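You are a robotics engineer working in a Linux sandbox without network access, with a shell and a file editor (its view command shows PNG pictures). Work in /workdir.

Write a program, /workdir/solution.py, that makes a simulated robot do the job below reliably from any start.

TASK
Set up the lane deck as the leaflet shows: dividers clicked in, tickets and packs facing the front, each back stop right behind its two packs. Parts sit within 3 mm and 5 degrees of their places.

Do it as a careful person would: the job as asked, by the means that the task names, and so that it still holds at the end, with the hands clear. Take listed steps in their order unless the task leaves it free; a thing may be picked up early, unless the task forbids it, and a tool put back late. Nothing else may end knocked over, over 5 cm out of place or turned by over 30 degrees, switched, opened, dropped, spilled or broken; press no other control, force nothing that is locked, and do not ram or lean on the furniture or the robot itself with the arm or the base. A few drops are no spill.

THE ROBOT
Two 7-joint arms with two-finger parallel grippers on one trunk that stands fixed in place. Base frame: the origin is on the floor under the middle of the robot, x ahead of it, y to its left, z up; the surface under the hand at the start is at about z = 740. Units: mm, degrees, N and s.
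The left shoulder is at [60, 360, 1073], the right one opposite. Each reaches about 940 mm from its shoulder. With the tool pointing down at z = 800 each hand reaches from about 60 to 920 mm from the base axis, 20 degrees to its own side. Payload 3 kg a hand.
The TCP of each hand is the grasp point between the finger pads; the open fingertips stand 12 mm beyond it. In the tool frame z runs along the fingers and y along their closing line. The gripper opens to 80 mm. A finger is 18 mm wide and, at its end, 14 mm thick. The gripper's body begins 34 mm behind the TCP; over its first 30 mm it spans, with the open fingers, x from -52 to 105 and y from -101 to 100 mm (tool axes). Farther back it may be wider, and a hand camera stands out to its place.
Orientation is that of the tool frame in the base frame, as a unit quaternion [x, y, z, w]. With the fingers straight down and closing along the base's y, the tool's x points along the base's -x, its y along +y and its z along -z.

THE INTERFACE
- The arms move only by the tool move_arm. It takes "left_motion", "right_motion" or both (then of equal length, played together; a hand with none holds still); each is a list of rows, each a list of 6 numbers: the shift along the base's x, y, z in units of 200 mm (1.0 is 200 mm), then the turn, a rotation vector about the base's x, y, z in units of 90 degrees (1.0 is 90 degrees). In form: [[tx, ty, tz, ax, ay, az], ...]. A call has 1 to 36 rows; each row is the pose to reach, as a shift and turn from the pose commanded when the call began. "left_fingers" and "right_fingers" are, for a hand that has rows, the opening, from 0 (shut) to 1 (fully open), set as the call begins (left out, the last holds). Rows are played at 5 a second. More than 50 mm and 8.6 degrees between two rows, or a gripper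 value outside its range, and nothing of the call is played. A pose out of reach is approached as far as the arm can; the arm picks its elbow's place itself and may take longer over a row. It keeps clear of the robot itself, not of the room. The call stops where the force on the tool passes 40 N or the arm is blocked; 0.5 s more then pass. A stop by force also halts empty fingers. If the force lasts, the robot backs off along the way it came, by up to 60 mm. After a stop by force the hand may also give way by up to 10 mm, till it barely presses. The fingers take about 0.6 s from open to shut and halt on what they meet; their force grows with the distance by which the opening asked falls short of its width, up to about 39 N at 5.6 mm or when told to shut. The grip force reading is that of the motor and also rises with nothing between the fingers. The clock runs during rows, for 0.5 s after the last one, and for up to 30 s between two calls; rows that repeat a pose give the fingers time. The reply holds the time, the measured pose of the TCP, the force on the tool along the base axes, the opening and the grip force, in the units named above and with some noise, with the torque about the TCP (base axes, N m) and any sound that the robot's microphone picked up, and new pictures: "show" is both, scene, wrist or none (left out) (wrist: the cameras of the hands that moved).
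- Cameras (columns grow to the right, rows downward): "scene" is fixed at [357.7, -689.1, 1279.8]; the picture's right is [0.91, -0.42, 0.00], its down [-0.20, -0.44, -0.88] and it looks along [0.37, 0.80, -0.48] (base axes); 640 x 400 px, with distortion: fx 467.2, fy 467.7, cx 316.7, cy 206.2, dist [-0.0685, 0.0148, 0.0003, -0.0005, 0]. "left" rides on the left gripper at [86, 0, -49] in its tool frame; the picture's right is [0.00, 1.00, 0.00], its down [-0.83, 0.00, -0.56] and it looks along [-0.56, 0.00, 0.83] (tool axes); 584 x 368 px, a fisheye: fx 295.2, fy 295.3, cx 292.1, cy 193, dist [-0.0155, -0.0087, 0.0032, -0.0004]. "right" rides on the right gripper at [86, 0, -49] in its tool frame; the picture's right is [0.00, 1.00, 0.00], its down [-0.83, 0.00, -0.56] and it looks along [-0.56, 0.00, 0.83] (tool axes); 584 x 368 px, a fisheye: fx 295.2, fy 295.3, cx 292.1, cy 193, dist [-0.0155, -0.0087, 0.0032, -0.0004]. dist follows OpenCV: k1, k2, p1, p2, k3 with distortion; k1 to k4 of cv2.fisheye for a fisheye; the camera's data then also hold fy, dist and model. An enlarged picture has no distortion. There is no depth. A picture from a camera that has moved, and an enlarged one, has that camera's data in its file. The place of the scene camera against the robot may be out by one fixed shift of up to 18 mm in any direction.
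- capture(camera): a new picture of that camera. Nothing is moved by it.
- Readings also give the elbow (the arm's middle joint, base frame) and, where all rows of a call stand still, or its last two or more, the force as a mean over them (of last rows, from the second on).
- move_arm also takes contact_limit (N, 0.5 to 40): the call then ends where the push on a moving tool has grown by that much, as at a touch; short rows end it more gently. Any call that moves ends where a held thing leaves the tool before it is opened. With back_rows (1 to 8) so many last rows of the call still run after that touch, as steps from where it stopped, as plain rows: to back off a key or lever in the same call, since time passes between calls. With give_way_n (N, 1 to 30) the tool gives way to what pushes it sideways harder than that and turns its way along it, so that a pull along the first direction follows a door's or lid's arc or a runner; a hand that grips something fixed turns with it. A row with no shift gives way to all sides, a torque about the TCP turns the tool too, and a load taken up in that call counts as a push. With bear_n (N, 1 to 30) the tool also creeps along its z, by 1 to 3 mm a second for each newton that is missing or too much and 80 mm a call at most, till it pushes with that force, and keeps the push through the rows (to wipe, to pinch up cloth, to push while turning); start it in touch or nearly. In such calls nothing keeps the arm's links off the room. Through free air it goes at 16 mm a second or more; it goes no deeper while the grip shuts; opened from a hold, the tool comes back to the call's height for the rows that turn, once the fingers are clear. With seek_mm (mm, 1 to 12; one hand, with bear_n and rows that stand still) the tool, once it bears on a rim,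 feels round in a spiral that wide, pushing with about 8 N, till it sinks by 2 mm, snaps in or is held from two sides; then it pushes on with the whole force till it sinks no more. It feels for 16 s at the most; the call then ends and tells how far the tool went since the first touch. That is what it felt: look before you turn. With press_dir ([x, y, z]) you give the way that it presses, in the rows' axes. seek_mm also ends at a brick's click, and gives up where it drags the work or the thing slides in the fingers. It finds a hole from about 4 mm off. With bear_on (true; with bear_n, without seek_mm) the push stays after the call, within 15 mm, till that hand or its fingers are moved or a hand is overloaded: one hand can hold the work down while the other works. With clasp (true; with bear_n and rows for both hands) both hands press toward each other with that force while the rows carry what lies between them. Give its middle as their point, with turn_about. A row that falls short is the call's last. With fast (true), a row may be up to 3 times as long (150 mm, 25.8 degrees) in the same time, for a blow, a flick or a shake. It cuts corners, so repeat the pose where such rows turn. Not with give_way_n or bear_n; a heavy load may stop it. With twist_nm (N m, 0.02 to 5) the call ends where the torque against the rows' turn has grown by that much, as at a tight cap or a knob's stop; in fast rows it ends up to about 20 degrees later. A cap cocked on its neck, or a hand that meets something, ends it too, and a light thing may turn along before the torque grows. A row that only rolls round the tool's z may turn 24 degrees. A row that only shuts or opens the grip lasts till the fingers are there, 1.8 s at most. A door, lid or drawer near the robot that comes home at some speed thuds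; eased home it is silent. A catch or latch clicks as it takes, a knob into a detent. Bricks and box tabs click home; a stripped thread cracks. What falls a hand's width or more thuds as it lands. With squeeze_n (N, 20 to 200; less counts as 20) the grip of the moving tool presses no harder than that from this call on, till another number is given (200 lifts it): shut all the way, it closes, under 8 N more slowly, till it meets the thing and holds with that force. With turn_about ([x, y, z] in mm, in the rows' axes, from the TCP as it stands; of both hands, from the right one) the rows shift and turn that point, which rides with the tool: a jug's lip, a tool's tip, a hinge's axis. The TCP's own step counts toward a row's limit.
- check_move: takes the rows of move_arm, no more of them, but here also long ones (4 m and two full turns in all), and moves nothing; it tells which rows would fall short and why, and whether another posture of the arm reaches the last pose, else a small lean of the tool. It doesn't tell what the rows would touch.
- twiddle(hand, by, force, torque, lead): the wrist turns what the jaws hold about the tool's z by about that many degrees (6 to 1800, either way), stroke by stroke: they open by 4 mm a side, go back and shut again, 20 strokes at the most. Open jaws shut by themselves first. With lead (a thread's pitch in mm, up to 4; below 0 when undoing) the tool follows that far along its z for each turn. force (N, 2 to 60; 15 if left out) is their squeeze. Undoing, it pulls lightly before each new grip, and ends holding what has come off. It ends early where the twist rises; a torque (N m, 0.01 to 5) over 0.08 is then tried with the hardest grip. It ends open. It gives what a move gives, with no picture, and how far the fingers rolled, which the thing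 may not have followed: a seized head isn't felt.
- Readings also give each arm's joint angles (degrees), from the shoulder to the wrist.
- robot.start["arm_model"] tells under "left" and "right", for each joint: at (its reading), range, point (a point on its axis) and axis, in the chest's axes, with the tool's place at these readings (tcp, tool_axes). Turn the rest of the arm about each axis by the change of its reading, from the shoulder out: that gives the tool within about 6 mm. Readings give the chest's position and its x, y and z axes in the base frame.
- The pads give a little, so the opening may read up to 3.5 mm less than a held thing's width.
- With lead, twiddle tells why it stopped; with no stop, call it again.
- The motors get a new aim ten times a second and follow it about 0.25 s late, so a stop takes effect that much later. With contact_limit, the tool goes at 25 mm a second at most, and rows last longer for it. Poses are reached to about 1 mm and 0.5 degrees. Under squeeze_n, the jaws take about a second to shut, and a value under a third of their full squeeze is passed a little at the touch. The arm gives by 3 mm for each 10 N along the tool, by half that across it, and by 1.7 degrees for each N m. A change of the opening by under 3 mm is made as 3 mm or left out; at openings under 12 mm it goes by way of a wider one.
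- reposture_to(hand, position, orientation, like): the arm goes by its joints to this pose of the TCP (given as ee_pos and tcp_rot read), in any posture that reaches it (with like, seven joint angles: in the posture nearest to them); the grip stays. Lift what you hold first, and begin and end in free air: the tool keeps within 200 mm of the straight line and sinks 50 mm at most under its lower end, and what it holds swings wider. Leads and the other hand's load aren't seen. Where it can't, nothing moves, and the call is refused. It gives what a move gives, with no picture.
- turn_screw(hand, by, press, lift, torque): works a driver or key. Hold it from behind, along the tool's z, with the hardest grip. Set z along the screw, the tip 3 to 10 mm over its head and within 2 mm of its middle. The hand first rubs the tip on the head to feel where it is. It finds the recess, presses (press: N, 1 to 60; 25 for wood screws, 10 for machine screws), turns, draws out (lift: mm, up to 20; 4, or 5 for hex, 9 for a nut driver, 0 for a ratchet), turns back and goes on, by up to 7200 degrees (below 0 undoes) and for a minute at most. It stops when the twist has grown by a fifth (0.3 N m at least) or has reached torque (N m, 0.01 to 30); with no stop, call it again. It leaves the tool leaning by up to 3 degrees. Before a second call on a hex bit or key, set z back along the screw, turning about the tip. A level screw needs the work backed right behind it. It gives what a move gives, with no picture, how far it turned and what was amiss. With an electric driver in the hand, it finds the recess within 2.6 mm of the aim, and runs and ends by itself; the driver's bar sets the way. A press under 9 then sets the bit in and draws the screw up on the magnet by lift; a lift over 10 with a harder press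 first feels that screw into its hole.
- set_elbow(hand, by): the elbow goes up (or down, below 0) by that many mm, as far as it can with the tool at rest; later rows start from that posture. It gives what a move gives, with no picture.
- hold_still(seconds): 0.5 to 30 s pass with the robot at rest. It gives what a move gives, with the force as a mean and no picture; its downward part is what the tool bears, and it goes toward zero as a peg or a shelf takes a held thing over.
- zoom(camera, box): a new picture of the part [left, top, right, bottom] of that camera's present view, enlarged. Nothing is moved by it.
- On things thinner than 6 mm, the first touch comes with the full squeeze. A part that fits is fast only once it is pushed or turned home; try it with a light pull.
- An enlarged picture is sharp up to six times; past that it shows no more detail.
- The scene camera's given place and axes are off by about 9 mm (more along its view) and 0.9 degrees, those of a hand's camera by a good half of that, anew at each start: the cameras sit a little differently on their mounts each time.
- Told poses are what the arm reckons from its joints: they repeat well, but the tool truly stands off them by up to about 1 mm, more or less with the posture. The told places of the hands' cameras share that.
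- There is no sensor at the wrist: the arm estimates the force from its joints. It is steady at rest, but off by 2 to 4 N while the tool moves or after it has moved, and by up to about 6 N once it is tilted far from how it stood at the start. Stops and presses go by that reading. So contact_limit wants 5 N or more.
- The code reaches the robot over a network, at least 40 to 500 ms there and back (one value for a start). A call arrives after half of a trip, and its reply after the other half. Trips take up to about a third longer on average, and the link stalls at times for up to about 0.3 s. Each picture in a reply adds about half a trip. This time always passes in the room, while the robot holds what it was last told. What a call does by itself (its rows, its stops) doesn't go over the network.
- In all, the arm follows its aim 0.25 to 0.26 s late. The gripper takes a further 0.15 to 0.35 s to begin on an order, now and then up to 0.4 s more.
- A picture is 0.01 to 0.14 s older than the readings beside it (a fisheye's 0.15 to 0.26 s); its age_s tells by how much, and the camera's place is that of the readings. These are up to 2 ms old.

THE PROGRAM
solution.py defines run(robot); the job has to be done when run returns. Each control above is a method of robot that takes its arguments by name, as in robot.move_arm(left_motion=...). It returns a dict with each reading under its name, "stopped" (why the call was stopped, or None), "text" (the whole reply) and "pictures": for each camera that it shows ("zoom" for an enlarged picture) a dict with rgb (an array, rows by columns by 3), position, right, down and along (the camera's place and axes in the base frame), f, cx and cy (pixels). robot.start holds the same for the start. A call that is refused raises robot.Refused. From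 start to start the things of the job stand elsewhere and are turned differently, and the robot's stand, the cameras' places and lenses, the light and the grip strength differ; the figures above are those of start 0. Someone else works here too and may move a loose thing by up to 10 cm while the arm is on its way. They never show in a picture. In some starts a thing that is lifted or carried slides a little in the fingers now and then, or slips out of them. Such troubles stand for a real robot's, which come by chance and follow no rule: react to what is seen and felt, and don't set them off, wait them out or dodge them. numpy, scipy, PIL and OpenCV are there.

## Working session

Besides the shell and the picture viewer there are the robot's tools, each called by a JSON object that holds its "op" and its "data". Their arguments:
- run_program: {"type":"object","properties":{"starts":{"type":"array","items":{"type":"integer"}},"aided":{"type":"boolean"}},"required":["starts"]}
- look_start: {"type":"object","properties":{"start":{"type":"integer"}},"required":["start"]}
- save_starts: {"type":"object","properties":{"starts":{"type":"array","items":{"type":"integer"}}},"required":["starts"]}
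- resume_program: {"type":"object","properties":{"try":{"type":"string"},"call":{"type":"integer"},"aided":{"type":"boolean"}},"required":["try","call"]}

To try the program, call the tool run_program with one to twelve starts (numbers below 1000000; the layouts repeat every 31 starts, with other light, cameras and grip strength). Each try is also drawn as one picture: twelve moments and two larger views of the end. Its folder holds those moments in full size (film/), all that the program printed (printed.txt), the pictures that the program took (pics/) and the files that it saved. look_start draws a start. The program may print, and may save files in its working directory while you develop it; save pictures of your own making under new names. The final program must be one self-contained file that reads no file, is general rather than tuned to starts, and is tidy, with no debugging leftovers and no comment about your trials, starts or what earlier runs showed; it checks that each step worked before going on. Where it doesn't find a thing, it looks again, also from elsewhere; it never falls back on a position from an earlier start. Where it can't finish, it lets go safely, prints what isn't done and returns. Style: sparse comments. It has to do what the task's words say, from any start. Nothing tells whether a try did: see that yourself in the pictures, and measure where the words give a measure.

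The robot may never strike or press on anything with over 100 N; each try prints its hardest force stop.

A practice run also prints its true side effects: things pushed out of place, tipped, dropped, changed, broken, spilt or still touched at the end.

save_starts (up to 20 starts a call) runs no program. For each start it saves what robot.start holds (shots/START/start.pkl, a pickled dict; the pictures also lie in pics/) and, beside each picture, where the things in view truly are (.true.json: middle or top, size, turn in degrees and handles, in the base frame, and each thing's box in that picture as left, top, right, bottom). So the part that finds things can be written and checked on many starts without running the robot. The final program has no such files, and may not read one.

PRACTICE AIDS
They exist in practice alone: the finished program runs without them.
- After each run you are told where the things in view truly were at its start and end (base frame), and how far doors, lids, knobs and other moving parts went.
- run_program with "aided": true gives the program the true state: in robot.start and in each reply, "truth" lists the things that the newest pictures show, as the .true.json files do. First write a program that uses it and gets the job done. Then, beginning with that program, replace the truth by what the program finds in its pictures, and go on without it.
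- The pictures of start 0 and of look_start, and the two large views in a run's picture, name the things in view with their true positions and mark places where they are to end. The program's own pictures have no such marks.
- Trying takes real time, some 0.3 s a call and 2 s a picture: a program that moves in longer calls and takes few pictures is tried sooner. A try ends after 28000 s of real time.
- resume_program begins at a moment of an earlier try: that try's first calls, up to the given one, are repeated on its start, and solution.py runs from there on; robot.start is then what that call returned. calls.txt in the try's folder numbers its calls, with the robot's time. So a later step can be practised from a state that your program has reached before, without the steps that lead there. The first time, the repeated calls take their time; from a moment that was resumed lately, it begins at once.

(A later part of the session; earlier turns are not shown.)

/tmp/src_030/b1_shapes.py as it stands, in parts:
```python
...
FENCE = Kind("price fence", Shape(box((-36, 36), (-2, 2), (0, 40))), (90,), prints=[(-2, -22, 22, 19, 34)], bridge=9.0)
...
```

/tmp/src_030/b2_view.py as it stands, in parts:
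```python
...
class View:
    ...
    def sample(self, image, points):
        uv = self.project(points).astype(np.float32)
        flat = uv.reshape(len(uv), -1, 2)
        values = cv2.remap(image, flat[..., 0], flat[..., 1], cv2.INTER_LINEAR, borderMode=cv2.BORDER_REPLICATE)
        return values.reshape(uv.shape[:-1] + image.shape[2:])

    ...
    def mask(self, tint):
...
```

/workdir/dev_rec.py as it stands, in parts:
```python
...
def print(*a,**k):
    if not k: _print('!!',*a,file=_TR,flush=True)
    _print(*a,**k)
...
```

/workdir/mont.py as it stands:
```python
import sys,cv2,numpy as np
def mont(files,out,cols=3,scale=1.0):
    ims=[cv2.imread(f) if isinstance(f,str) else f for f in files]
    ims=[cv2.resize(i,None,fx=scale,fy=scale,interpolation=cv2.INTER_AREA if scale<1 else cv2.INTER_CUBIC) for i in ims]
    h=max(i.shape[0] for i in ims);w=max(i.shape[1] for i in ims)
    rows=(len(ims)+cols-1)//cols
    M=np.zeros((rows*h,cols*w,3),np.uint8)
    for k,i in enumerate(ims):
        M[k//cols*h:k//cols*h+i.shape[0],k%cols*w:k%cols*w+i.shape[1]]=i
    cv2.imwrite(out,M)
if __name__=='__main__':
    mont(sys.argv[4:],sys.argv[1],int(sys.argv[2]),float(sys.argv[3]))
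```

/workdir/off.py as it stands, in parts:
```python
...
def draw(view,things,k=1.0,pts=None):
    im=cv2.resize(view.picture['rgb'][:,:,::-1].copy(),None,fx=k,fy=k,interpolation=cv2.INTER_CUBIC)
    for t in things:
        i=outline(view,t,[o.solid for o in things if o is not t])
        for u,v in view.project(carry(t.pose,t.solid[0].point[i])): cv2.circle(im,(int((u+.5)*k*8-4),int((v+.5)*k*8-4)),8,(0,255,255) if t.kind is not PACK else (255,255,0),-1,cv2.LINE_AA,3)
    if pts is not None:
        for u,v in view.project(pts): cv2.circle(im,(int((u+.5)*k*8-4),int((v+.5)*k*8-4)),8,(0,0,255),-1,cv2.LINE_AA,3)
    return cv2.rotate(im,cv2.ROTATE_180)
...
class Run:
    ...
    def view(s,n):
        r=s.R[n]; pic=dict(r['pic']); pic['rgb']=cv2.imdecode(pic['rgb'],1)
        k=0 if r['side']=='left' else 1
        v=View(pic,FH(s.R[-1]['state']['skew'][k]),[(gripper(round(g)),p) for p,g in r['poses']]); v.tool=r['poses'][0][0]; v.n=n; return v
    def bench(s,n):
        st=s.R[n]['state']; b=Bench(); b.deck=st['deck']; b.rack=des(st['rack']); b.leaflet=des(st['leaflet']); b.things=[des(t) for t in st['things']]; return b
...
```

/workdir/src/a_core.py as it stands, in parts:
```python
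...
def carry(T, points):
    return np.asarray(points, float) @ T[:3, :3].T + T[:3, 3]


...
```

{"op": "run_program", "data": {"starts": [168,173,174,175,176,177,179,180,181,183,184,185], "aided": true}}

```text
start 168: the program ran to its end; ended at 2029 s after 865 calls; force stops 0; side effects: none; picture: runs/031_start168/film.png
truly, at the start (base frame, mm): aloe price fence middle [823.0, 284.0, 766.0], turned -79.0 degrees; back stop middle [803.0, 168.0, 788.0], turned -79.0 degrees; aloe mini wipes pack middle [579.0, -234.0, 768.0], turned -106.0 degrees; aloe mini wipes pack middle [706.0, -322.0, 768.0], turned -89.0 degrees; peach price fence middle [862.0, 291.0, 766.0], turned -79.0 degrees; back stop middle [843.0, 176.0, 788.0], turned -79.0 degrees; peach mini wipes pack middle [659.0, -203.0, 768.0], turned -123.0 degrees; peach mini wipes pack middle [511.0, -348.0, 768.0], turned -67.0 degrees; violet price fence middle [783.0, 277.0, 766.0], turned -79.0 degrees; back stop middle [882.0, 183.0, 788.0], turned -79.0 degrees; violet mini wipes pack middle [726.0, -216.0, 768.0], turned -97.0 degrees; violet mini wipes pack middle [588.0, -367.0, 768.0], turned -90.0 degrees; lane divider middle [610.0, 206.0, 745.0], turned -94.0 degrees; lane divider middle [606.0, 272.0, 766.0], turned -92.0 degrees; lane divider middle [569.0, 310.0, 766.0], turned -84.0 degrees; lane divider middle [529.0, 390.0, 766.0], turned -86.0 degrees
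truly, at the end (base frame, mm): aloe price fence middle [553.0, 90.0, 778.0], turned -89.0 degrees; back stop middle [624.0, 11.0, 800.0], turned -89.0 degrees; aloe mini wipes pack middle [575.0, 91.0, 796.0], turned -89.0 degrees; aloe mini wipes pack middle [602.0, 91.0, 796.0], turned -89.0 degrees; peach price fence middle [554.0, 10.0, 778.0], turned -90.0 degrees; back stop middle [621.0, 92.0, 800.0], turned 91.0 degrees; peach mini wipes pack middle [576.0, 11.0, 796.0], turned -89.0 degrees; peach mini wipes pack middle [604.0, 10.0, 796.0], turned -89.0 degrees; violet price fence middle [555.0, -69.0, 778.0], turned -89.0 degrees; back stop middle [623.0, -69.0, 800.0], turned -89.0 degrees; violet mini wipes pack middle [578.0, -71.0, 796.0], turned -89.0 degrees; violet mini wipes pack middle [605.0, -70.0, 796.0], turned -89.0 degrees; lane divider middle [624.0, -109.0, 784.0], turned -89.0 degrees; lane divider middle [622.0, 51.0, 784.0], turned -89.0 degrees; lane divider middle [621.0, 131.0, 784.0], turned -89.0 degrees; lane divider middle [623.0, -29.0, 784.0], turned -89.0 degrees
the divider slipped out of the right hand
the divider slipped out of the left hand
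the green price fence slipped out of the left hand
the green pack slipped out of the right hand
the back stop slipped out of the left hand
the back stop first had to be drawn clear
The lane deck is set up.
real 2507 sim 2028.7 looks 237

start 173: the program ran to its end; ended at 1458 s after 674 calls; force stops 0; side effects: none; picture: runs/031_start173/film.png
truly, at the start (base frame, mm): aloe price fence middle [778.0, 348.0, 766.0], turned -74.0 degrees; back stop middle [770.0, 231.0, 788.0], turned -74.0 degrees; aloe mini wipes pack middle [536.0, -185.0, 768.0], turned -116.0 degrees; aloe mini wipes pack middle [739.0, -290.0, 768.0], turned -59.0 degrees; peach price fence middle [816.0, 359.0, 766.0], turned -74.0 degrees; back stop middle [808.0, 242.0, 788.0], turned -74.0 degrees; peach mini wipes pack middle [657.0, -217.0, 768.0], turned -109.0 degrees; peach mini wipes pack middle [515.0, -322.0, 768.0], turned -90.0 degrees; violet price fence middle [739.0, 337.0, 766.0], turned -74.0 degrees; back stop middle [847.0, 254.0, 788.0], turned -74.0 degrees; violet mini wipes pack middle [776.0, -176.0, 768.0], turned -133.0 degrees; violet mini wipes pack middle [617.0, -347.0, 768.0], turned -66.0 degrees; lane divider middle [559.0, 199.0, 766.0], turned -87.0 degrees; lane divider middle [556.0, 240.0, 766.0], turned -97.0 degrees; lane divider middle [626.0, 310.0, 766.0], turned -84.0 degrees; lane divider middle [580.0, 371.0, 766.0], turned -79.0 degrees
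truly, at the end (base frame, mm): aloe price fence middle [554.0, 90.0, 778.0], turned -90.0 degrees; back stop middle [622.0, 91.0, 800.0], turned -91.0 degrees; aloe mini wipes pack middle [577.0, 90.0, 796.0], turned -90.0 degrees; aloe mini wipes pack middle [603.0, 91.0, 796.0], turned -90.0 degrees; peach price fence middle [555.0, 11.0, 778.0], turned -90.0 degrees; back stop middle [622.0, 10.0, 800.0], turned -89.0 degrees; peach mini wipes pack middle [577.0, 11.0, 796.0], turned -89.0 degrees; peach mini wipes pack middle [604.0, 10.0, 796.0], turned -90.0 degrees; violet price fence middle [555.0, -70.0, 778.0], turned -90.0 degrees; back stop middle [623.0, -70.0, 800.0], turned -89.0 degrees; violet mini wipes pack middle [578.0, -70.0, 796.0], turned -90.0 degrees; violet mini wipes pack middle [605.0, -70.0, 796.0], turned -90.0 degrees; lane divider middle [623.0, 130.0, 784.0], turned -90.0 degrees; lane divider middle [623.0, 50.0, 784.0], turned -90.0 degrees; lane divider middle [623.0, -30.0, 784.0], turned -90.0 degrees; lane divider middle [623.0, -110.0, 784.0], turned -90.0 degrees
the orange price fence slipped out of the left hand
the green price fence slipped out of the left hand
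The lane deck is set up.
real 1973 sim 1458.3 looks 190

start 174: the program ran to its end; ended at 1516 s after 663 calls; force stops 0; side effects: none; picture: runs/031_start174/film.png
truly, at the start (base frame, mm): aloe price fence middle [831.0, 354.0, 766.0], turned -88.0 degrees; back stop middle [795.0, 243.0, 788.0], turned -88.0 degrees; aloe mini wipes pack middle [595.0, -203.0, 768.0], turned 165.0 degrees; aloe mini wipes pack middle [723.0, -313.0, 768.0], turned 45.0 degrees; peach price fence middle [871.0, 355.0, 766.0], turned -88.0 degrees; back stop middle [835.0, 244.0, 788.0], turned -88.0 degrees; peach mini wipes pack middle [690.0, -220.0, 768.0], turned -86.0 degrees; peach mini wipes pack middle [469.0, -284.0, 768.0], turned -66.0 degrees; violet price fence middle [791.0, 353.0, 766.0], turned -88.0 degrees; back stop middle [875.0, 245.0, 788.0], turned -88.0 degrees; violet mini wipes pack middle [738.0, -201.0, 768.0], turned -90.0 degrees; violet mini wipes pack middle [631.0, -322.0, 768.0], turned -97.0 degrees; lane divider middle [610.0, 217.0, 766.0], turned -84.0 degrees; lane divider middle [587.0, 257.0, 766.0], turned -95.0 degrees; lane divider middle [632.0, 304.0, 766.0], turned -93.0 degrees; lane divider middle [607.0, 388.0, 766.0], turned -113.0 degrees
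truly, at the end (base frame, mm): aloe price fence middle [555.0, 90.0, 778.0], turned -90.0 degrees; back stop middle [623.0, 90.0, 800.0], turned -89.0 degrees; aloe mini wipes pack middle [578.0, 90.0, 796.0], turned -90.0 degrees; aloe mini wipes pack middle [606.0, 90.0, 796.0], turned -89.0 degrees; peach price fence middle [556.0, 10.0, 778.0], turned -90.0 degrees; back stop middle [624.0, 10.0, 800.0], turned -89.0 degrees; peach mini wipes pack middle [605.0, 10.0, 796.0], turned -90.0 degrees; peach mini wipes pack middle [578.0, 11.0, 796.0], turned -89.0 degrees; violet price fence middle [556.0, -70.0, 778.0], turned -90.0 degrees; back stop middle [624.0, -70.0, 800.0], turned -89.0 degrees; violet mini wipes pack middle [606.0, -70.0, 796.0], turned -89.0 degrees; violet mini wipes pack middle [578.0, -71.0, 796.0], turned -90.0 degrees; lane divider middle [624.0, 50.0, 784.0], turned -90.0 degrees; lane divider middle [624.0, 130.0, 784.0], turned -90.0 degrees; lane divider middle [624.0, -30.0, 784.0], turned -90.0 degrees; lane divider middle [624.0, -110.0, 784.0], turned -90.0 degrees
the violet price fence slipped out of the left hand
the orange price fence slipped out of the left hand
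the back stop is not where it was
the back stop is not where it was
The lane deck is set up.
real 2108 sim 1515.6 looks 188

start 175: the program ran to its end; ended at 1670 s after 768 calls; force stops 0; side effects: none; picture: runs/031_start175/film.png
truly, at the start (base frame, mm): aloe price fence middle [808.0, 347.0, 766.0], turned -67.0 degrees; back stop middle [815.0, 230.0, 788.0], turned -67.0 degrees; aloe mini wipes pack middle [477.0, -41.0, 768.0], turned -55.0 degrees; aloe mini wipes pack middle [738.0, -276.0, 768.0], turned -112.0 degrees; peach price fence middle [844.0, 362.0, 766.0], turned -67.0 degrees; back stop middle [851.0, 246.0, 788.0], turned -67.0 degrees; peach mini wipes pack middle [649.0, -166.0, 768.0], turned -100.0 degrees; peach mini wipes pack middle [566.0, -304.0, 768.0], turned -95.0 degrees; violet price fence middle [771.0, 331.0, 766.0], turned -67.0 degrees; back stop middle [888.0, 261.0, 788.0], turned -67.0 degrees; violet mini wipes pack middle [733.0, -117.0, 768.0], turned -174.0 degrees; violet mini wipes pack middle [617.0, -319.0, 768.0], turned -90.0 degrees; lane divider middle [616.0, 265.0, 766.0], turned -96.0 degrees; lane divider middle [634.0, 225.0, 766.0], turned -91.0 degrees; lane divider middle [597.0, 324.0, 766.0], turned -98.0 degrees; lane divider middle [529.0, 433.0, 766.0], turned -78.0 degrees
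truly, at the end (base frame, mm): aloe price fence middle [555.0, 141.0, 778.0], turned -90.0 degrees; back stop middle [816.0, 229.0, 788.0], turned -66.0 degrees; aloe mini wipes pack middle [596.0, 140.0, 797.0], turned -90.0 degrees; aloe mini wipes pack middle [569.0, 141.0, 797.0], turned -90.0 degrees; peach price fence middle [556.0, 60.0, 778.0], turned -90.0 degrees; back stop middle [624.0, 136.0, 800.0], turned -98.0 degrees; peach mini wipes pack middle [577.0, 61.0, 796.0], turned -90.0 degrees; peach mini wipes pack middle [606.0, 60.0, 796.0], turned -90.0 degrees; violet price fence middle [556.0, -20.0, 778.0], turned -90.0 degrees; back stop middle [623.0, -19.0, 800.0], turned -91.0 degrees; violet mini wipes pack middle [578.0, -20.0, 796.0], turned -89.0 degrees; violet mini wipes pack middle [606.0, -20.0, 796.0], turned -90.0 degrees; lane divider middle [624.0, 100.0, 784.0], turned -90.0 degrees; lane divider middle [624.0, 180.0, 784.0], turned -90.0 degrees; lane divider middle [624.0, -60.0, 784.0], turned -90.0 degrees; lane divider middle [624.0, 20.0, 784.0], turned -90.0 degrees
the back stop slipped out of the left hand
the back stop first had to be drawn clear
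the green pack is not to be found
the green pack is not to be found
the green pack is not to be found
the green pack is not where it was
the green pack is not where it was
no hand can get at the green pack
no hand can get at the green pack
no hand can get at the green pack
no hand can get at the green pack
no hand can get at the green pack
Not in place: green pack, green pack, back stop, back stop
real 2159 sim 1669.7 looks 233

start 176: the program ran to its end; ended at 1380 s after 645 calls; force stops 0; side effects: none; picture: runs/031_start176/film.png
truly, at the start (base frame, mm): aloe price fence middle [760.0, 285.0, 766.0], turned -89.0 degrees; back stop middle [723.0, 174.0, 788.0], turned -89.0 degrees; aloe mini wipes pack middle [522.0, -236.0, 768.0], turned -80.0 degrees; aloe mini wipes pack middle [755.0, -387.0, 768.0], turned -94.0 degrees; peach price fence middle [800.0, 286.0, 766.0], turned -89.0 degrees; back stop middle [763.0, 175.0, 788.0], turned -89.0 degrees; peach mini wipes pack middle [672.0, -278.0, 768.0], turned 112.0 degrees; peach mini wipes pack middle [453.0, -301.0, 768.0], turned -67.0 degrees; violet price fence middle [720.0, 284.0, 766.0], turned -89.0 degrees; back stop middle [803.0, 176.0, 788.0], turned -89.0 degrees; violet mini wipes pack middle [729.0, -240.0, 768.0], turned -87.0 degrees; violet mini wipes pack middle [696.0, -389.0, 768.0], turned -91.0 degrees; lane divider middle [611.0, 169.0, 766.0], turned -92.0 degrees; lane divider middle [602.0, 212.0, 766.0], turned -98.0 degrees; lane divider middle [609.0, 253.0, 766.0], turned -89.0 degrees; lane divider middle [537.0, 336.0, 745.0], turned -54.0 degrees
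truly, at the end (base frame, mm): aloe price fence middle [555.0, 40.0, 778.0], turned -90.0 degrees; back stop middle [622.0, 41.0, 800.0], turned -90.0 degrees; aloe mini wipes pack middle [579.0, 40.0, 796.0], turned -90.0 degrees; aloe mini wipes pack middle [606.0, 40.0, 796.0], turned -89.0 degrees; peach price fence middle [555.0, -40.0, 778.0], turned -90.0 degrees; back stop middle [624.0, -40.0, 800.0], turned -90.0 degrees; peach mini wipes pack middle [577.0, -38.0, 796.0], turned -90.0 degrees; peach mini wipes pack middle [605.0, -40.0, 796.0], turned -90.0 degrees; violet price fence middle [556.0, -120.0, 778.0], turned -90.0 degrees; back stop middle [624.0, -120.0, 800.0], turned -90.0 degrees; violet mini wipes pack middle [578.0, -120.0, 796.0], turned -90.0 degrees; violet mini wipes pack middle [606.0, -120.0, 796.0], turned -90.0 degrees; lane divider middle [624.0, 80.0, 784.0], turned -90.0 degrees; lane divider middle [624.0, 0.0, 784.0], turned -90.0 degrees; lane divider middle [624.0, -80.0, 784.0], turned -90.0 degrees; lane divider middle [624.0, -160.0, 784.0], turned -90.0 degrees
the divider slipped out of the left hand
the orange pack slipped out of the right hand
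the back stop is not where it was
the back stop is not where it was
The lane deck is set up.
real 1784 sim 1379.5 looks 178

start 177: the program ran to its end; ended at 1494 s after 689 calls; force stops 0; side effects: none; picture: runs/031_start177/film.png
truly, at the start (base frame, mm): aloe price fence middle [793.0, 248.0, 766.0], turned -58.0 degrees; back stop middle [818.0, 134.0, 788.0], turned -58.0 degrees; aloe mini wipes pack middle [625.0, -267.0, 768.0], turned -71.0 degrees; aloe mini wipes pack middle [709.0, -384.0, 768.0], turned -91.0 degrees; peach price fence middle [827.0, 270.0, 766.0], turned -58.0 degrees; back stop middle [852.0, 156.0, 788.0], turned -58.0 degrees; peach mini wipes pack middle [524.0, -249.0, 768.0], turned -78.0 degrees; peach mini wipes pack middle [456.0, -241.0, 768.0], turned -75.0 degrees; violet price fence middle [759.0, 227.0, 766.0], turned -58.0 degrees; back stop middle [886.0, 177.0, 788.0], turned -58.0 degrees; violet mini wipes pack middle [766.0, -278.0, 768.0], turned -68.0 degrees; violet mini wipes pack middle [603.0, -375.0, 768.0], turned -102.0 degrees; lane divider middle [488.0, 154.0, 766.0], turned -78.0 degrees; lane divider middle [641.0, 188.0, 766.0], turned -82.0 degrees; lane divider middle [565.0, 248.0, 766.0], turned -82.0 degrees; lane divider middle [491.0, 323.0, 766.0], turned -70.0 degrees
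truly, at the end (base frame, mm): aloe price fence middle [556.0, 40.0, 778.0], turned -90.0 degrees; back stop middle [624.0, 40.0, 800.0], turned -90.0 degrees; aloe mini wipes pack middle [578.0, 40.0, 796.0], turned -90.0 degrees; aloe mini wipes pack middle [606.0, 41.0, 796.0], turned -90.0 degrees; peach price fence middle [556.0, -40.0, 778.0], turned -90.0 degrees; back stop middle [623.0, -40.0, 800.0], turned -90.0 degrees; peach mini wipes pack middle [578.0, -39.0, 796.0], turned -90.0 degrees; peach mini wipes pack middle [606.0, -39.0, 796.0], turned -90.0 degrees; violet price fence middle [556.0, -120.0, 778.0], turned -90.0 degrees; back stop middle [623.0, -120.0, 800.0], turned -90.0 degrees; violet mini wipes pack middle [606.0, -121.0, 796.0], turned -90.0 degrees; violet mini wipes pack middle [578.0, -121.0, 796.0], turned -90.0 degrees; lane divider middle [624.0, -160.0, 784.0], turned -90.0 degrees; lane divider middle [624.0, 80.0, 784.0], turned -90.0 degrees; lane divider middle [624.0, -80.0, 784.0], turned -90.0 degrees; lane divider middle [624.0, 0.0, 784.0], turned -90.0 degrees
the divider slipped out of the left hand
the orange price fence slipped out of the left hand
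the green pack slipped out of the right hand
the back stop slipped out of the left hand
The lane deck is set up.
real 2013 sim 1494.0 looks 193

start 179: the program ran to its end; ended at 2020 s after 835 calls; force stops 0; side effects: none; picture: runs/031_start179/film.png
truly, at the start (base frame, mm): aloe price fence middle [826.0, 345.0, 766.0], turned -108.0 degrees; back stop middle [755.0, 252.0, 788.0], turned -108.0 degrees; aloe mini wipes pack middle [504.0, -186.0, 768.0], turned -79.0 degrees; aloe mini wipes pack middle [771.0, -321.0, 768.0], turned -81.0 degrees; peach price fence middle [864.0, 333.0, 766.0], turned -108.0 degrees; back stop middle [793.0, 240.0, 788.0], turned -108.0 degrees; peach mini wipes pack middle [646.0, -187.0, 768.0], turned -94.0 degrees; peach mini wipes pack middle [539.0, -324.0, 768.0], turned -94.0 degrees; violet price fence middle [788.0, 357.0, 766.0], turned -108.0 degrees; back stop middle [831.0, 228.0, 788.0], turned -108.0 degrees; violet mini wipes pack middle [754.0, -132.0, 768.0], turned -85.0 degrees; violet mini wipes pack middle [635.0, -347.0, 768.0], turned -82.0 degrees; lane divider middle [540.0, 185.0, 766.0], turned -95.0 degrees; lane divider middle [614.0, 241.0, 766.0], turned -84.0 degrees; lane divider middle [571.0, 291.0, 766.0], turned -102.0 degrees; lane divider middle [576.0, 363.0, 766.0], turned -91.0 degrees
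truly, at the end (base frame, mm): aloe price fence middle [585.0, 157.0, 778.0], turned -93.0 degrees; back stop middle [761.0, 250.0, 788.0], turned -107.0 degrees; aloe mini wipes pack middle [605.0, 155.0, 796.0], turned -92.0 degrees; aloe mini wipes pack middle [673.0, 163.0, 781.0], turned 179.0 degrees; peach price fence middle [581.0, 77.0, 778.0], turned -93.0 degrees; back stop middle [799.0, 238.0, 788.0], turned -106.0 degrees; peach mini wipes pack middle [603.0, 75.0, 796.0], turned -92.0 degrees; peach mini wipes pack middle [633.0, 74.0, 796.0], turned -92.0 degrees; violet price fence middle [576.0, -3.0, 778.0], turned -93.0 degrees; back stop middle [839.0, 225.0, 788.0], turned -107.0 degrees; violet mini wipes pack middle [613.0, -7.0, 791.0], turned -93.0 degrees; violet mini wipes pack middle [666.0, -9.0, 781.0], turned -93.0 degrees; lane divider middle [655.0, 194.0, 784.0], turned -93.0 degrees; lane divider middle [652.0, 114.0, 784.0], turned -93.0 degrees; lane divider middle [644.0, -46.0, 784.0], turned -93.0 degrees; lane divider middle [648.0, 34.0, 784.0], turned -93.0 degrees
the divider slipped out of the left hand
the violet price fence slipped out of the left hand
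the green price fence slipped out of the left hand
the violet price fence slipped out of the left hand
the left hand missed the violet price fence
the violet pack slipped out of the right hand
the green pack slipped out of the right hand
the green pack first had to be drawn clear
the green pack first had to be drawn clear
the deck does not show where it was
the green price fence is not where it was
the violet price fence is not where it was
Not in place: violet pack, orange pack, green pack, violet pack, orange pack, green pack, back stop, back stop, back stop
real 2877 sim 2020.4 looks 234

start 180: the program ran to its end; ended at 788 s after 360 calls; force stops 0; side effects: none; picture: runs/031_start180/film.png
truly, at the start (base frame, mm): aloe price fence middle [836.0, 308.0, 766.0], turned -74.0 degrees; back stop middle [828.0, 191.0, 788.0], turned -74.0 degrees; aloe mini wipes pack middle [626.0, -219.0, 768.0], turned -78.0 degrees; aloe mini wipes pack middle [864.0, -341.0, 768.0], turned -178.0 degrees; peach price fence middle [874.0, 319.0, 766.0], turned -74.0 degrees; back stop middle [866.0, 202.0, 788.0], turned -74.0 degrees; peach mini wipes pack middle [692.0, -216.0, 768.0], turned -92.0 degrees; peach mini wipes pack middle [580.0, -346.0, 768.0], turned -7.0 degrees; violet price fence middle [797.0, 297.0, 766.0], turned -74.0 degrees; back stop middle [905.0, 213.0, 788.0], turned -74.0 degrees; violet mini wipes pack middle [770.0, -142.0, 768.0], turned -90.0 degrees; violet mini wipes pack middle [573.0, -225.0, 768.0], turned -94.0 degrees; lane divider middle [579.0, 207.0, 766.0], turned -100.0 degrees; lane divider middle [658.0, 268.0, 766.0], turned -94.0 degrees; lane divider middle [583.0, 317.0, 766.0], turned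 -89.0 degrees; lane divider middle [687.0, 388.0, 766.0], turned -108.0 degrees
truly, at the end (base frame, mm): aloe price fence middle [836.0, 308.0, 766.0], turned -74.0 degrees; back stop middle [828.0, 191.0, 788.0], turned -74.0 degrees; aloe mini wipes pack middle [626.0, -219.0, 768.0], turned -78.0 degrees; aloe mini wipes pack middle [864.0, -341.0, 768.0], turned -178.0 degrees; peach price fence middle [874.0, 319.0, 766.0], turned -74.0 degrees; back stop middle [866.0, 202.0, 788.0], turned -74.0 degrees; peach mini wipes pack middle [692.0, -216.0, 768.0], turned -92.0 degrees; peach mini wipes pack middle [580.0, -346.0, 768.0], turned -7.0 degrees; violet price fence middle [797.0, 297.0, 766.0], turned -74.0 degrees; back stop middle [905.0, 213.0, 788.0], turned -74.0 degrees; violet mini wipes pack middle [770.0, -142.0, 768.0], turned -90.0 degrees; violet mini wipes pack middle [573.0, -225.0, 768.0], turned -94.0 degrees; lane divider middle [671.0, -139.0, 760.0], turned 90.0 degrees; lane divider middle [674.0, -110.0, 784.0], turned -90.0 degrees; lane divider middle [600.0, 320.0, 766.0], turned 180.0 degrees; lane divider middle [675.0, -51.0, 770.0], turned 1.0 degrees
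the divider slipped out of the left hand
the divider slipped out of the left hand
the divider slipped out of the left hand
Not in place: divider, divider, divider, violet price fence, orange price fence, green price fence, violet pack, orange pack, green pack, violet pack, orange pack, green pack, back stop, back stop, back stop
real 964 sim 787.9 looks 75

start 181: the program ran to its end; ended at 1768 s after 783 calls; force stops 0; side effects: none; picture: runs/031_start181/film.png
truly, at the start (base frame, mm): aloe price fence middle [774.0, 306.0, 766.0], turned -94.0 degrees; back stop middle [726.0, 199.0, 788.0], turned -94.0 degrees; aloe mini wipes pack middle [568.0, -167.0, 768.0], turned -104.0 degrees; aloe mini wipes pack middle [807.0, -160.0, 768.0], turned -83.0 degrees; peach price fence middle [813.0, 303.0, 766.0], turned -94.0 degrees; back stop middle [766.0, 196.0, 788.0], turned -94.0 degrees; peach mini wipes pack middle [677.0, -145.0, 768.0], turned -88.0 degrees; peach mini wipes pack middle [562.0, -261.0, 768.0], turned -176.0 degrees; violet price fence middle [734.0, 309.0, 766.0], turned -94.0 degrees; back stop middle [806.0, 193.0, 788.0], turned -94.0 degrees; violet mini wipes pack middle [728.0, -97.0, 768.0], turned -78.0 degrees; violet mini wipes pack middle [701.0, -304.0, 768.0], turned -65.0 degrees; lane divider middle [547.0, 257.0, 745.0], turned 73.0 degrees; lane divider middle [595.0, 315.0, 766.0], turned -84.0 degrees; lane divider middle [627.0, 357.0, 766.0], turned -91.0 degrees; lane divider middle [566.0, 416.0, 766.0], turned -88.0 degrees
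truly, at the end (base frame, mm): aloe price fence middle [555.0, 141.0, 778.0], turned -90.0 degrees; back stop middle [623.0, 140.0, 800.0], turned -90.0 degrees; aloe mini wipes pack middle [577.0, 141.0, 796.0], turned -91.0 degrees; aloe mini wipes pack middle [605.0, 141.0, 796.0], turned -91.0 degrees; peach price fence middle [556.0, 60.0, 778.0], turned -90.0 degrees; back stop middle [624.0, 61.0, 800.0], turned 90.0 degrees; peach mini wipes pack middle [606.0, 60.0, 796.0], turned -90.0 degrees; peach mini wipes pack middle [577.0, 61.0, 796.0], turned -90.0 degrees; violet price fence middle [556.0, -20.0, 778.0], turned -90.0 degrees; back stop middle [623.0, -19.0, 800.0], turned -90.0 degrees; violet mini wipes pack middle [606.0, -20.0, 796.0], turned -90.0 degrees; violet mini wipes pack middle [578.0, -19.0, 796.0], turned -90.0 degrees; lane divider middle [624.0, 180.0, 784.0], turned -90.0 degrees; lane divider middle [624.0, 20.0, 784.0], turned -90.0 degrees; lane divider middle [624.0, 100.0, 784.0], turned -90.0 degrees; lane divider middle [624.0, -60.0, 784.0], turned -90.0 degrees
the divider slipped out of the left hand
the divider is not where it was
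the divider is not where it was
the violet pack slipped out of the right hand
the back stop slipped out of the left hand
the back stop first had to be drawn clear
The lane deck is set up.
real 2413 sim 1767.8 looks 211

start 183: the program ran to its end; ended at 970 s after 483 calls; force stops 0; side effects: none; picture: runs/031_start183/film.png
truly, at the start (base frame, mm): aloe price fence middle [814.0, 318.0, 766.0], turned -70.0 degrees; back stop middle [814.0, 201.0, 788.0], turned -70.0 degrees; aloe mini wipes pack middle [504.0, -182.0, 768.0], turned 152.0 degrees; aloe mini wipes pack middle [760.0, -316.0, 768.0], turned -144.0 degrees; peach price fence middle [852.0, 332.0, 766.0], turned -70.0 degrees; back stop middle [851.0, 215.0, 788.0], turned -70.0 degrees; peach mini wipes pack middle [649.0, -206.0, 768.0], turned -92.0 degrees; peach mini wipes pack middle [482.0, -319.0, 768.0], turned -122.0 degrees; violet price fence middle [776.0, 305.0, 766.0], turned -70.0 degrees; back stop middle [889.0, 228.0, 788.0], turned -70.0 degrees; violet mini wipes pack middle [738.0, -184.0, 768.0], turned -87.0 degrees; violet mini wipes pack middle [613.0, -326.0, 768.0], turned -107.0 degrees; lane divider middle [667.0, 185.0, 766.0], turned -78.0 degrees; lane divider middle [565.0, 248.0, 766.0], turned -111.0 degrees; lane divider middle [607.0, 302.0, 766.0], turned -93.0 degrees; lane divider middle [668.0, 366.0, 766.0], turned -104.0 degrees
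truly, at the end (base frame, mm): aloe price fence middle [766.0, 323.0, 766.0], turned -70.0 degrees; back stop middle [765.0, 206.0, 788.0], turned -70.0 degrees; aloe mini wipes pack middle [504.0, -182.0, 768.0], turned 152.0 degrees; aloe mini wipes pack middle [760.0, -316.0, 768.0], turned -144.0 degrees; peach price fence middle [803.0, 336.0, 766.0], turned -70.0 degrees; back stop middle [803.0, 220.0, 788.0], turned -70.0 degrees; peach mini wipes pack middle [649.0, -206.0, 768.0], turned -92.0 degrees; peach mini wipes pack middle [482.0, -319.0, 768.0], turned -122.0 degrees; violet price fence middle [727.0, 311.0, 766.0], turned -70.0 degrees; back stop middle [840.0, 234.0, 788.0], turned -70.0 degrees; violet mini wipes pack middle [738.0, -184.0, 768.0], turned -87.0 degrees; violet mini wipes pack middle [613.0, -326.0, 768.0], turned -107.0 degrees; lane divider middle [624.0, 130.0, 784.0], turned -90.0 degrees; lane divider middle [624.0, -30.0, 784.0], turned -90.0 degrees; lane divider middle [624.0, 50.0, 784.0], turned -90.0 degrees; lane divider middle [624.0, -110.0, 784.0], turned -90.0 degrees
the divider is not where it was
the divider is not where it was
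the divider is not where it was
the divider is not where it was
the divider is not where it was
the divider slipped out of the left hand
the violet price fence is not where it was
the violet price fence is not where it was
the violet price fence is not where it was
the violet price fence is not where it was
the violet price fence is not where it was
the violet price fence is not where it was
the violet price fence is not where it was
the violet price fence is not where it was
the violet price fence is not where it was
the violet price fence is not where it was
the violet price fence is not where it was
the violet price fence is not where it was
the violet price fence is not where it was
Not in place: violet price fence, orange price fence, green price fence, violet pack, orange pack, green pack, violet pack, orange pack, green pack, back stop, back stop, back stop
real 1216 sim 970.1 looks 158

start 184: the program ran to its end; ended at 2126 s after 894 calls; force stops 0; side effects: none; picture: runs/031_start184/film.png
truly, at the start (base frame, mm): aloe price fence middle [811.0, 297.0, 766.0], turned -84.0 degrees; back stop middle [782.0, 183.0, 788.0], turned -84.0 degrees; aloe mini wipes pack middle [557.0, -202.0, 768.0], turned -94.0 degrees; aloe mini wipes pack middle [717.0, -368.0, 768.0], turned -83.0 degrees; peach price fence middle [850.0, 301.0, 766.0], turned -84.0 degrees; back stop middle [821.0, 187.0, 788.0], turned -84.0 degrees; peach mini wipes pack middle [653.0, -219.0, 768.0], turned -95.0 degrees; peach mini wipes pack middle [535.0, -290.0, 768.0], turned 172.0 degrees; violet price fence middle [771.0, 293.0, 766.0], turned -84.0 degrees; back stop middle [861.0, 191.0, 788.0], turned -84.0 degrees; violet mini wipes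 pack middle [760.0, -165.0, 768.0], turned 132.0 degrees; violet mini wipes pack middle [614.0, -330.0, 768.0], turned -77.0 degrees; lane divider middle [650.0, 213.0, 766.0], turned -102.0 degrees; lane divider middle [500.0, 255.0, 766.0], turned -82.0 degrees; lane divider middle [607.0, 310.0, 766.0], turned -94.0 degrees; lane divider middle [613.0, 390.0, 766.0], turned -93.0 degrees
truly, at the end (base frame, mm): aloe price fence middle [555.0, 90.0, 778.0], turned -90.0 degrees; back stop middle [743.0, 188.0, 788.0], turned -84.0 degrees; aloe mini wipes pack middle [579.0, 91.0, 796.0], turned -90.0 degrees; aloe mini wipes pack middle [606.0, 90.0, 796.0], turned -90.0 degrees; peach price fence middle [556.0, 10.0, 778.0], turned -90.0 degrees; back stop middle [783.0, 193.0, 788.0], turned -84.0 degrees; peach mini wipes pack middle [578.0, 10.0, 796.0], turned -90.0 degrees; peach mini wipes pack middle [605.0, 10.0, 796.0], turned -90.0 degrees; violet price fence middle [556.0, -70.0, 778.0], turned -90.0 degrees; back stop middle [823.0, 197.0, 788.0], turned -85.0 degrees; violet mini wipes pack middle [605.0, -71.0, 796.0], turned -90.0 degrees; violet mini wipes pack middle [575.0, -70.0, 796.0], turned -92.0 degrees; lane divider middle [624.0, 50.0, 784.0], turned -90.0 degrees; lane divider middle [624.0, 130.0, 784.0], turned -90.0 degrees; lane divider middle [624.0, -30.0, 784.0], turned -90.0 degrees; lane divider middle [624.0, -110.0, 784.0], turned -90.0 degrees
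the violet price fence slipped out of the left hand
the green price fence slipped out of the left hand
the orange pack slipped out of the right hand
the orange pack first had to be drawn clear
the orange pack slipped out of the right hand
the right hand did not get there
the right hand did not get there
the right hand did not get there
the right hand did not get there
no hand can get at the violet price fence
no hand can get at the violet price fence
no hand can get at the violet price fence
no hand can get at the violet price fence
no hand can get at the violet price fence
no hand can get at the violet price fence
no hand can get at the violet price fence
no hand can get at the violet price fence
no hand can get at the violet price fence
no hand can get at the violet price fence
no hand can get at the violet price fence
no hand can get at the violet price fence
Not in place: violet price fence, back stop, back stop, back stop
real 2947 sim 2126.4 looks 263

start 185: the program ran to its end; ended at 1428 s after 601 calls; force stops 1, the hardest at 40 N; side effects: none; picture: runs/031_start185/film.png
truly, at the start (base frame, mm): aloe price fence middle [831.0, 250.0, 766.0], turned -95.0 degrees; back stop middle [781.0, 144.0, 788.0], turned -95.0 degrees; aloe mini wipes pack middle [649.0, -250.0, 768.0], turned -67.0 degrees; aloe mini wipes pack middle [790.0, -287.0, 768.0], turned -168.0 degrees; peach price fence middle [871.0, 246.0, 766.0], turned -95.0 degrees; back stop middle [821.0, 140.0, 788.0], turned -95.0 degrees; peach mini wipes pack middle [711.0, -206.0, 768.0], turned -91.0 degrees; peach mini wipes pack middle [540.0, -325.0, 768.0], turned -108.0 degrees; violet price fence middle [791.0, 253.0, 766.0], turned -95.0 degrees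; back stop middle [861.0, 137.0, 788.0], turned -95.0 degrees; violet mini wipes pack middle [813.0, -122.0, 768.0], turned -73.0 degrees; violet mini wipes pack middle [632.0, -343.0, 768.0], turned -125.0 degrees; lane divider middle [653.0, 186.0, 766.0], turned -86.0 degrees; lane divider middle [538.0, 251.0, 766.0], turned -100.0 degrees; lane divider middle [668.0, 280.0, 766.0], turned -57.0 degrees; lane divider middle [578.0, 378.0, 766.0], turned -73.0 degrees
truly, at the end (base frame, mm): aloe price fence middle [605.0, 90.0, 778.0], turned -90.0 degrees; back stop middle [742.0, 220.0, 788.0], turned -94.0 degrees; aloe mini wipes pack middle [649.0, -250.0, 768.0], turned -67.0 degrees; aloe mini wipes pack middle [715.0, -80.0, 781.0], turned 0.0 degrees; peach price fence middle [606.0, 10.0, 778.0], turned -90.0 degrees; back stop middle [782.0, 217.0, 788.0], turned -95.0 degrees; peach mini wipes pack middle [711.0, -206.0, 768.0], turned -91.0 degrees; peach mini wipes pack middle [628.0, 10.0, 796.0], turned -90.0 degrees; violet price fence middle [605.0, -69.0, 778.0], turned -90.0 degrees; back stop middle [822.0, 213.0, 788.0], turned -95.0 degrees; violet mini wipes pack middle [813.0, -122.0, 768.0], turned -73.0 degrees; violet mini wipes pack middle [641.0, -70.0, 781.0], turned -88.0 degrees; lane divider middle [674.0, 50.0, 784.0], turned -90.0 degrees; lane divider middle [674.0, -110.0, 784.0], turned -90.0 degrees; lane divider middle [674.0, 130.0, 784.0], turned -90.0 degrees; lane divider middle [674.0, -30.0, 784.0], turned -90.0 degrees
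the divider slipped out of the left hand
the green pack slipped out of the right hand
the green pack first had to be drawn clear
the violet pack slipped out of the left hand
the right hand missed the violet pack
the right hand missed the green pack
the left hand missed the green pack
the right hand missed the green pack
the left hand missed the green pack
the right hand missed the green pack
the right hand missed the green pack
the right hand missed the green pack
the right hand missed the green pack
the left hand missed the green pack
the right hand missed the green pack
Not in place: violet pack, green pack, violet pack, orange pack, green pack, back stop, back stop, back stop
real 1957 sim 1428.2 looks 178
```

```bash
cd /workdir; grep -v "^    <\|elbow" runs/031_start183/trace.txt | cut -c1-150 | sed -n '1,22p'; echo ...; grep -v "^    <\|elbow" runs/031_start183/trace.txt | cut -c1-150 | grep -A22 "^slide_rack"; for s in 174 176 181; do echo == $s; grep -B3 "not where it was" runs/031_start$s/trace.txt | cut -c1-150; done
```

```text
begin 0 t=0
  survey t=52
      deck [-0.2 -0.7  0. ] 0.99 [0.3, 0.2, 0.3, 0.2, 0.4, 0.6]
    take_stock views[10, 11, 12, 13, 14, 15] (360, -600) (1010, 620) False t=86
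      <violet price fence [776.8 304.7 766. ] h-70 u1.00>
      <green price fence [814.7 318.3 766. ] h-70 u1.00>
      <orange price fence [852.1 331.9 766. ] h-70 u1.00>
      <back stop [814.7 200.5 788. ] h-70 u1.00>
      <back stop [851.8 215.7 788. ] h-72 u1.00>
      <back stop [890.6 226.4 788. ] h-71 u1.00>
      <divider [606.7 301.2 765.5] h-3 u1.00>
      <divider [667.4 183.7 765.5] h13 u1.00>
      <divider [565.7 247.3 765.5] h-22 u1.00>
      <divider [668.2 366.  765.5] h-14 u1.00>
      <violet pack [ 738.5 -184.5  768. ] h-86 u1.00>
      <violet pack [ 613.9 -325.5  768. ] h-106 u1.00>
      <orange pack [ 482.8 -319.5  768. ] h-121 u1.00>
      <orange pack [ 649.6 -206.7  768. ] h-92 u1.00>
      <green pack [ 504.3 -181.2  768. ] h151 u1.00>
      <green pack [ 760.3 -316.8  768. ] h-145 u1.00>
      rack <rack [829.4 275.7 748. ] h-70 u1.00> missing [] seated 0
pick <divider [668.2 366.  765.5] h-14 u1.00> <divider [   0.  -120.    15.5] h0 u1.00> t=86
...
slide_rack [-49.7   5.4   0. ] t=587
      confirm violet price fence views[82] True [-0.2  1.3 -0.   0.8 -0.  -0.3] 0.96 ERR [ 1.1  1.  -0. ] y-0.3 tilt0
  grasp left <violet price fence [777.1 306.  766. ] h-70 u1.00> grip(w4 at[ 0.  0. 31.] in[ 0.  0. -1.])  t=591
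      confirm rack views[83] True [-0.8  0.2 -0.  -0.   0.  -0.2] 0.8 
      confirm violet price fence views[83, 82] True [-0.1 -1.7  0.1 -2.1  0.   0.1] 0.9 ERR [0.1 0.7 0. ] y-0.3 tilt0
    match rack views[84] 0.69 [ 1.2  0.  -0.  -0.   0.  -0.1]
pick <violet price fence [727.1 310.3 765.9] h-70 u1.00> <violet price fence [-68. -80.  10.] h-90 u1.00> t=614
      confirm violet price fence views[85] False [0. 0. 0. 0. 0. 0.] 0.37 ERR [ 0.1 -0.7 -0.1] y-0.3 tilt0
!! the violet price fence is not where it was
search [727.1 310.3 765.9] t=619
  take_stock views[86, 87, 88, 89, 90] [537.1 120.3] [917.1 500.3] t=644
      confirm violet price fence views[86, 87, 88, 89, 90] False [0. 0. 0. 0. 0. 0.] 0.0 ERR [-171.3 -380.4   11.2] y-19.9 tilt0
    rack <rack [779.9 281.  748. ] h-70 u1.00> missing [] seated 4
pick <violet price fence [726.5 310.8 766. ] h-70 u1.00> <violet price fence [-68. -80.  10.] h-90 u1.00> t=644
      confirm violet price fence views[91] False [0. 0. 0. 0. 0. 0.] 0.45 ERR [-0.5 -0.2 -0. ] y-0.3 tilt0
!! the violet price fence is not where it was
search [726.5 310.8 766. ] t=650
  take_stock views[92, 93, 94, 95, 96] [536.5 120.8] [916.5 500.8] t=671
      confirm violet price fence views[92, 93, 94, 95, 96] False [0. 0. 0. 0. 0. 0.] 0.0 ERR [-171.3 -380.4   11.2] y-19.9 tilt0
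    rack <rack [779.9 281.1 748. ] h-70 u1.00> missing [] seated 4
pick <violet price fence [726.7 310.9 766. ] h-70 u1.00> <violet price fence [-68. -80.  10.] h-90 u1.00> t=671
      confirm violet price fence views[97] False [0. 0. 0. 0. 0. 0.] 0.36 ERR [-0.3 -0.1 -0. ] y-0.3 tilt0
!! the violet price fence is not where it was
== 174
    match green pack views[147, 148] 0.83 [-0.4  0.2 -0.1  1.2]
pick <back stop [836.3 247.9 787.9] h-88 u1.00> <back stop [  0. -80.  32.] h-90 u1.00> t=1250
      confirm back stop views[149] False [0. 0. 0. 0. 0. 0.] 0.47 ERR [-7.7 -0.1 -0.1] y-1.2 tilt4
!! the back stop is not where it was
--
    rack <rack [797.2 310.5 748. ] h-87 u1.00> missing [] seated 13
pick <back stop [843.5 248.4 788. ] h-84 u1.00> <back stop [  0. -80.  32.] h-90 u1.00> t=1274
      confirm back stop views[153] False [0. 0. 0. 0. 0. 0.] 0.47 ERR [-0.5  0.4 -0. ] y3.5 tilt4
!! the back stop is not where it was
== 176
    match orange pack views[138, 139] 0.71 [-1.6 -0.7  0.6  0.5]
pick <back stop [803. 174. 788.] h93 u1.00> <back stop [  0. -80.  32.] h-90 u1.00> t=1155
      confirm back stop views[140] False [0. 0. 0. 0. 0. 0.] 0.48 ERR [ 2. -2. -0.] y1.9 tilt0
!! the back stop is not where it was
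--
    rack <rack [760.1 238.7 748. ] h-90 u1.00> missing [] seated 13
pick <back stop [800.7 175.2 788. ] h90 u1.00> <back stop [  0. -80.  32.] h-90 u1.00> t=1176
      confirm back stop views[144] False [0. 0. 0. 0. 0. 0.] 0.49 ERR [-0.3 -0.8 -0. ] y-0.8 tilt0
!! the back stop is not where it was
== 181
    rack <rack [770.8 259.8 748. ] h-94 u1.00> missing [] seated 0
pick <divider [593.8 372.  761. ] h26 u-0.12> <divider [   0.  -120.    15.5] h0 u1.00> t=158
      confirm divider views[23] False [0. 0. 0. 0. 0. 0.] 0.3 ERR [ 0.8 22.   9. ] y26.3 tilt78
!! the divider is not where it was
--
    rack <rack [770.8 259.8 748. ] h-94 u1.00> missing [] seated 0
pick <divider [626.2 362.4 745. ] h-89 u-0.12> <divider [   0.  -120.    15.5] h0 u1.00> t=212
      confirm divider views[29] False [0. 0. 0. 0. 0. 0.] 0.44 ERR [ -0.8 -32.6  -0. ] y-89.1 tilt97
!! the divider is not where it was
```

```bash
cd /workdir && grep -B1 "divider is not where" runs/031_start183/trace.txt | grep confirm | cut -c1-120; python3 - <<'EOF'
from off import *
r=Run('031_start183')
ims=[]
for n in (85,91):
    v=r.view(n); b=r.bench(n)
    ims.append(draw(v,b.things,500/max(v.size)))
    ims.append(cv2.rotate(cv2.resize(np.uint8(v.mask('violet')*255),None,fx=500/max(v.size),fy=500/max(v.size)),cv2.ROTATE_180)[...,None].repeat(3,2))
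    t=[t for t in b.things if t.kind is FENCE and t.colour=='violet'][0]
    p=v.sample(v.rgb,carry(t.pose,t.kind.probes+t.kind.shape.middle))
    print(np.median(cv2.cvtColor(p[None]/255,cv2.COLOR_RGB2HSV)[0],0), v.rgb.shape)
mont(ims,'v/a.png',4)
EOF
```

```text
      confirm divider views[24] False [0. 0. 0. 0. 0. 0.] 0.47 ERR [ 0.7 -0.7 -0.5] y-0.6 tilt0
      confirm divider views[31] False [0. 0. 0. 0. 0. 0.] 0.45 ERR [ 0.1 -0.3 -0.5] y-0.5 tilt0
      confirm divider views[38] False [0. 0. 0. 0. 0. 0.] 0.37 ERR [-0.1 -0.6 -0.5] y-0.5 tilt0
      confirm divider views[44] False [0. 0. 0. 0. 0. 0.] 0.47 ERR [-0.7  0.1 -0.5] y-0.0 tilt0
      confirm divider views[51] False [0. 0. 0. 0. 0. 0.] 0.43 ERR [-1.3 -1.9 -0.5] y-0.2 tilt0
[249.25   0.55   0.22] (584, 584, 3)
[249.73   0.55   0.22] (584, 584, 3)
```

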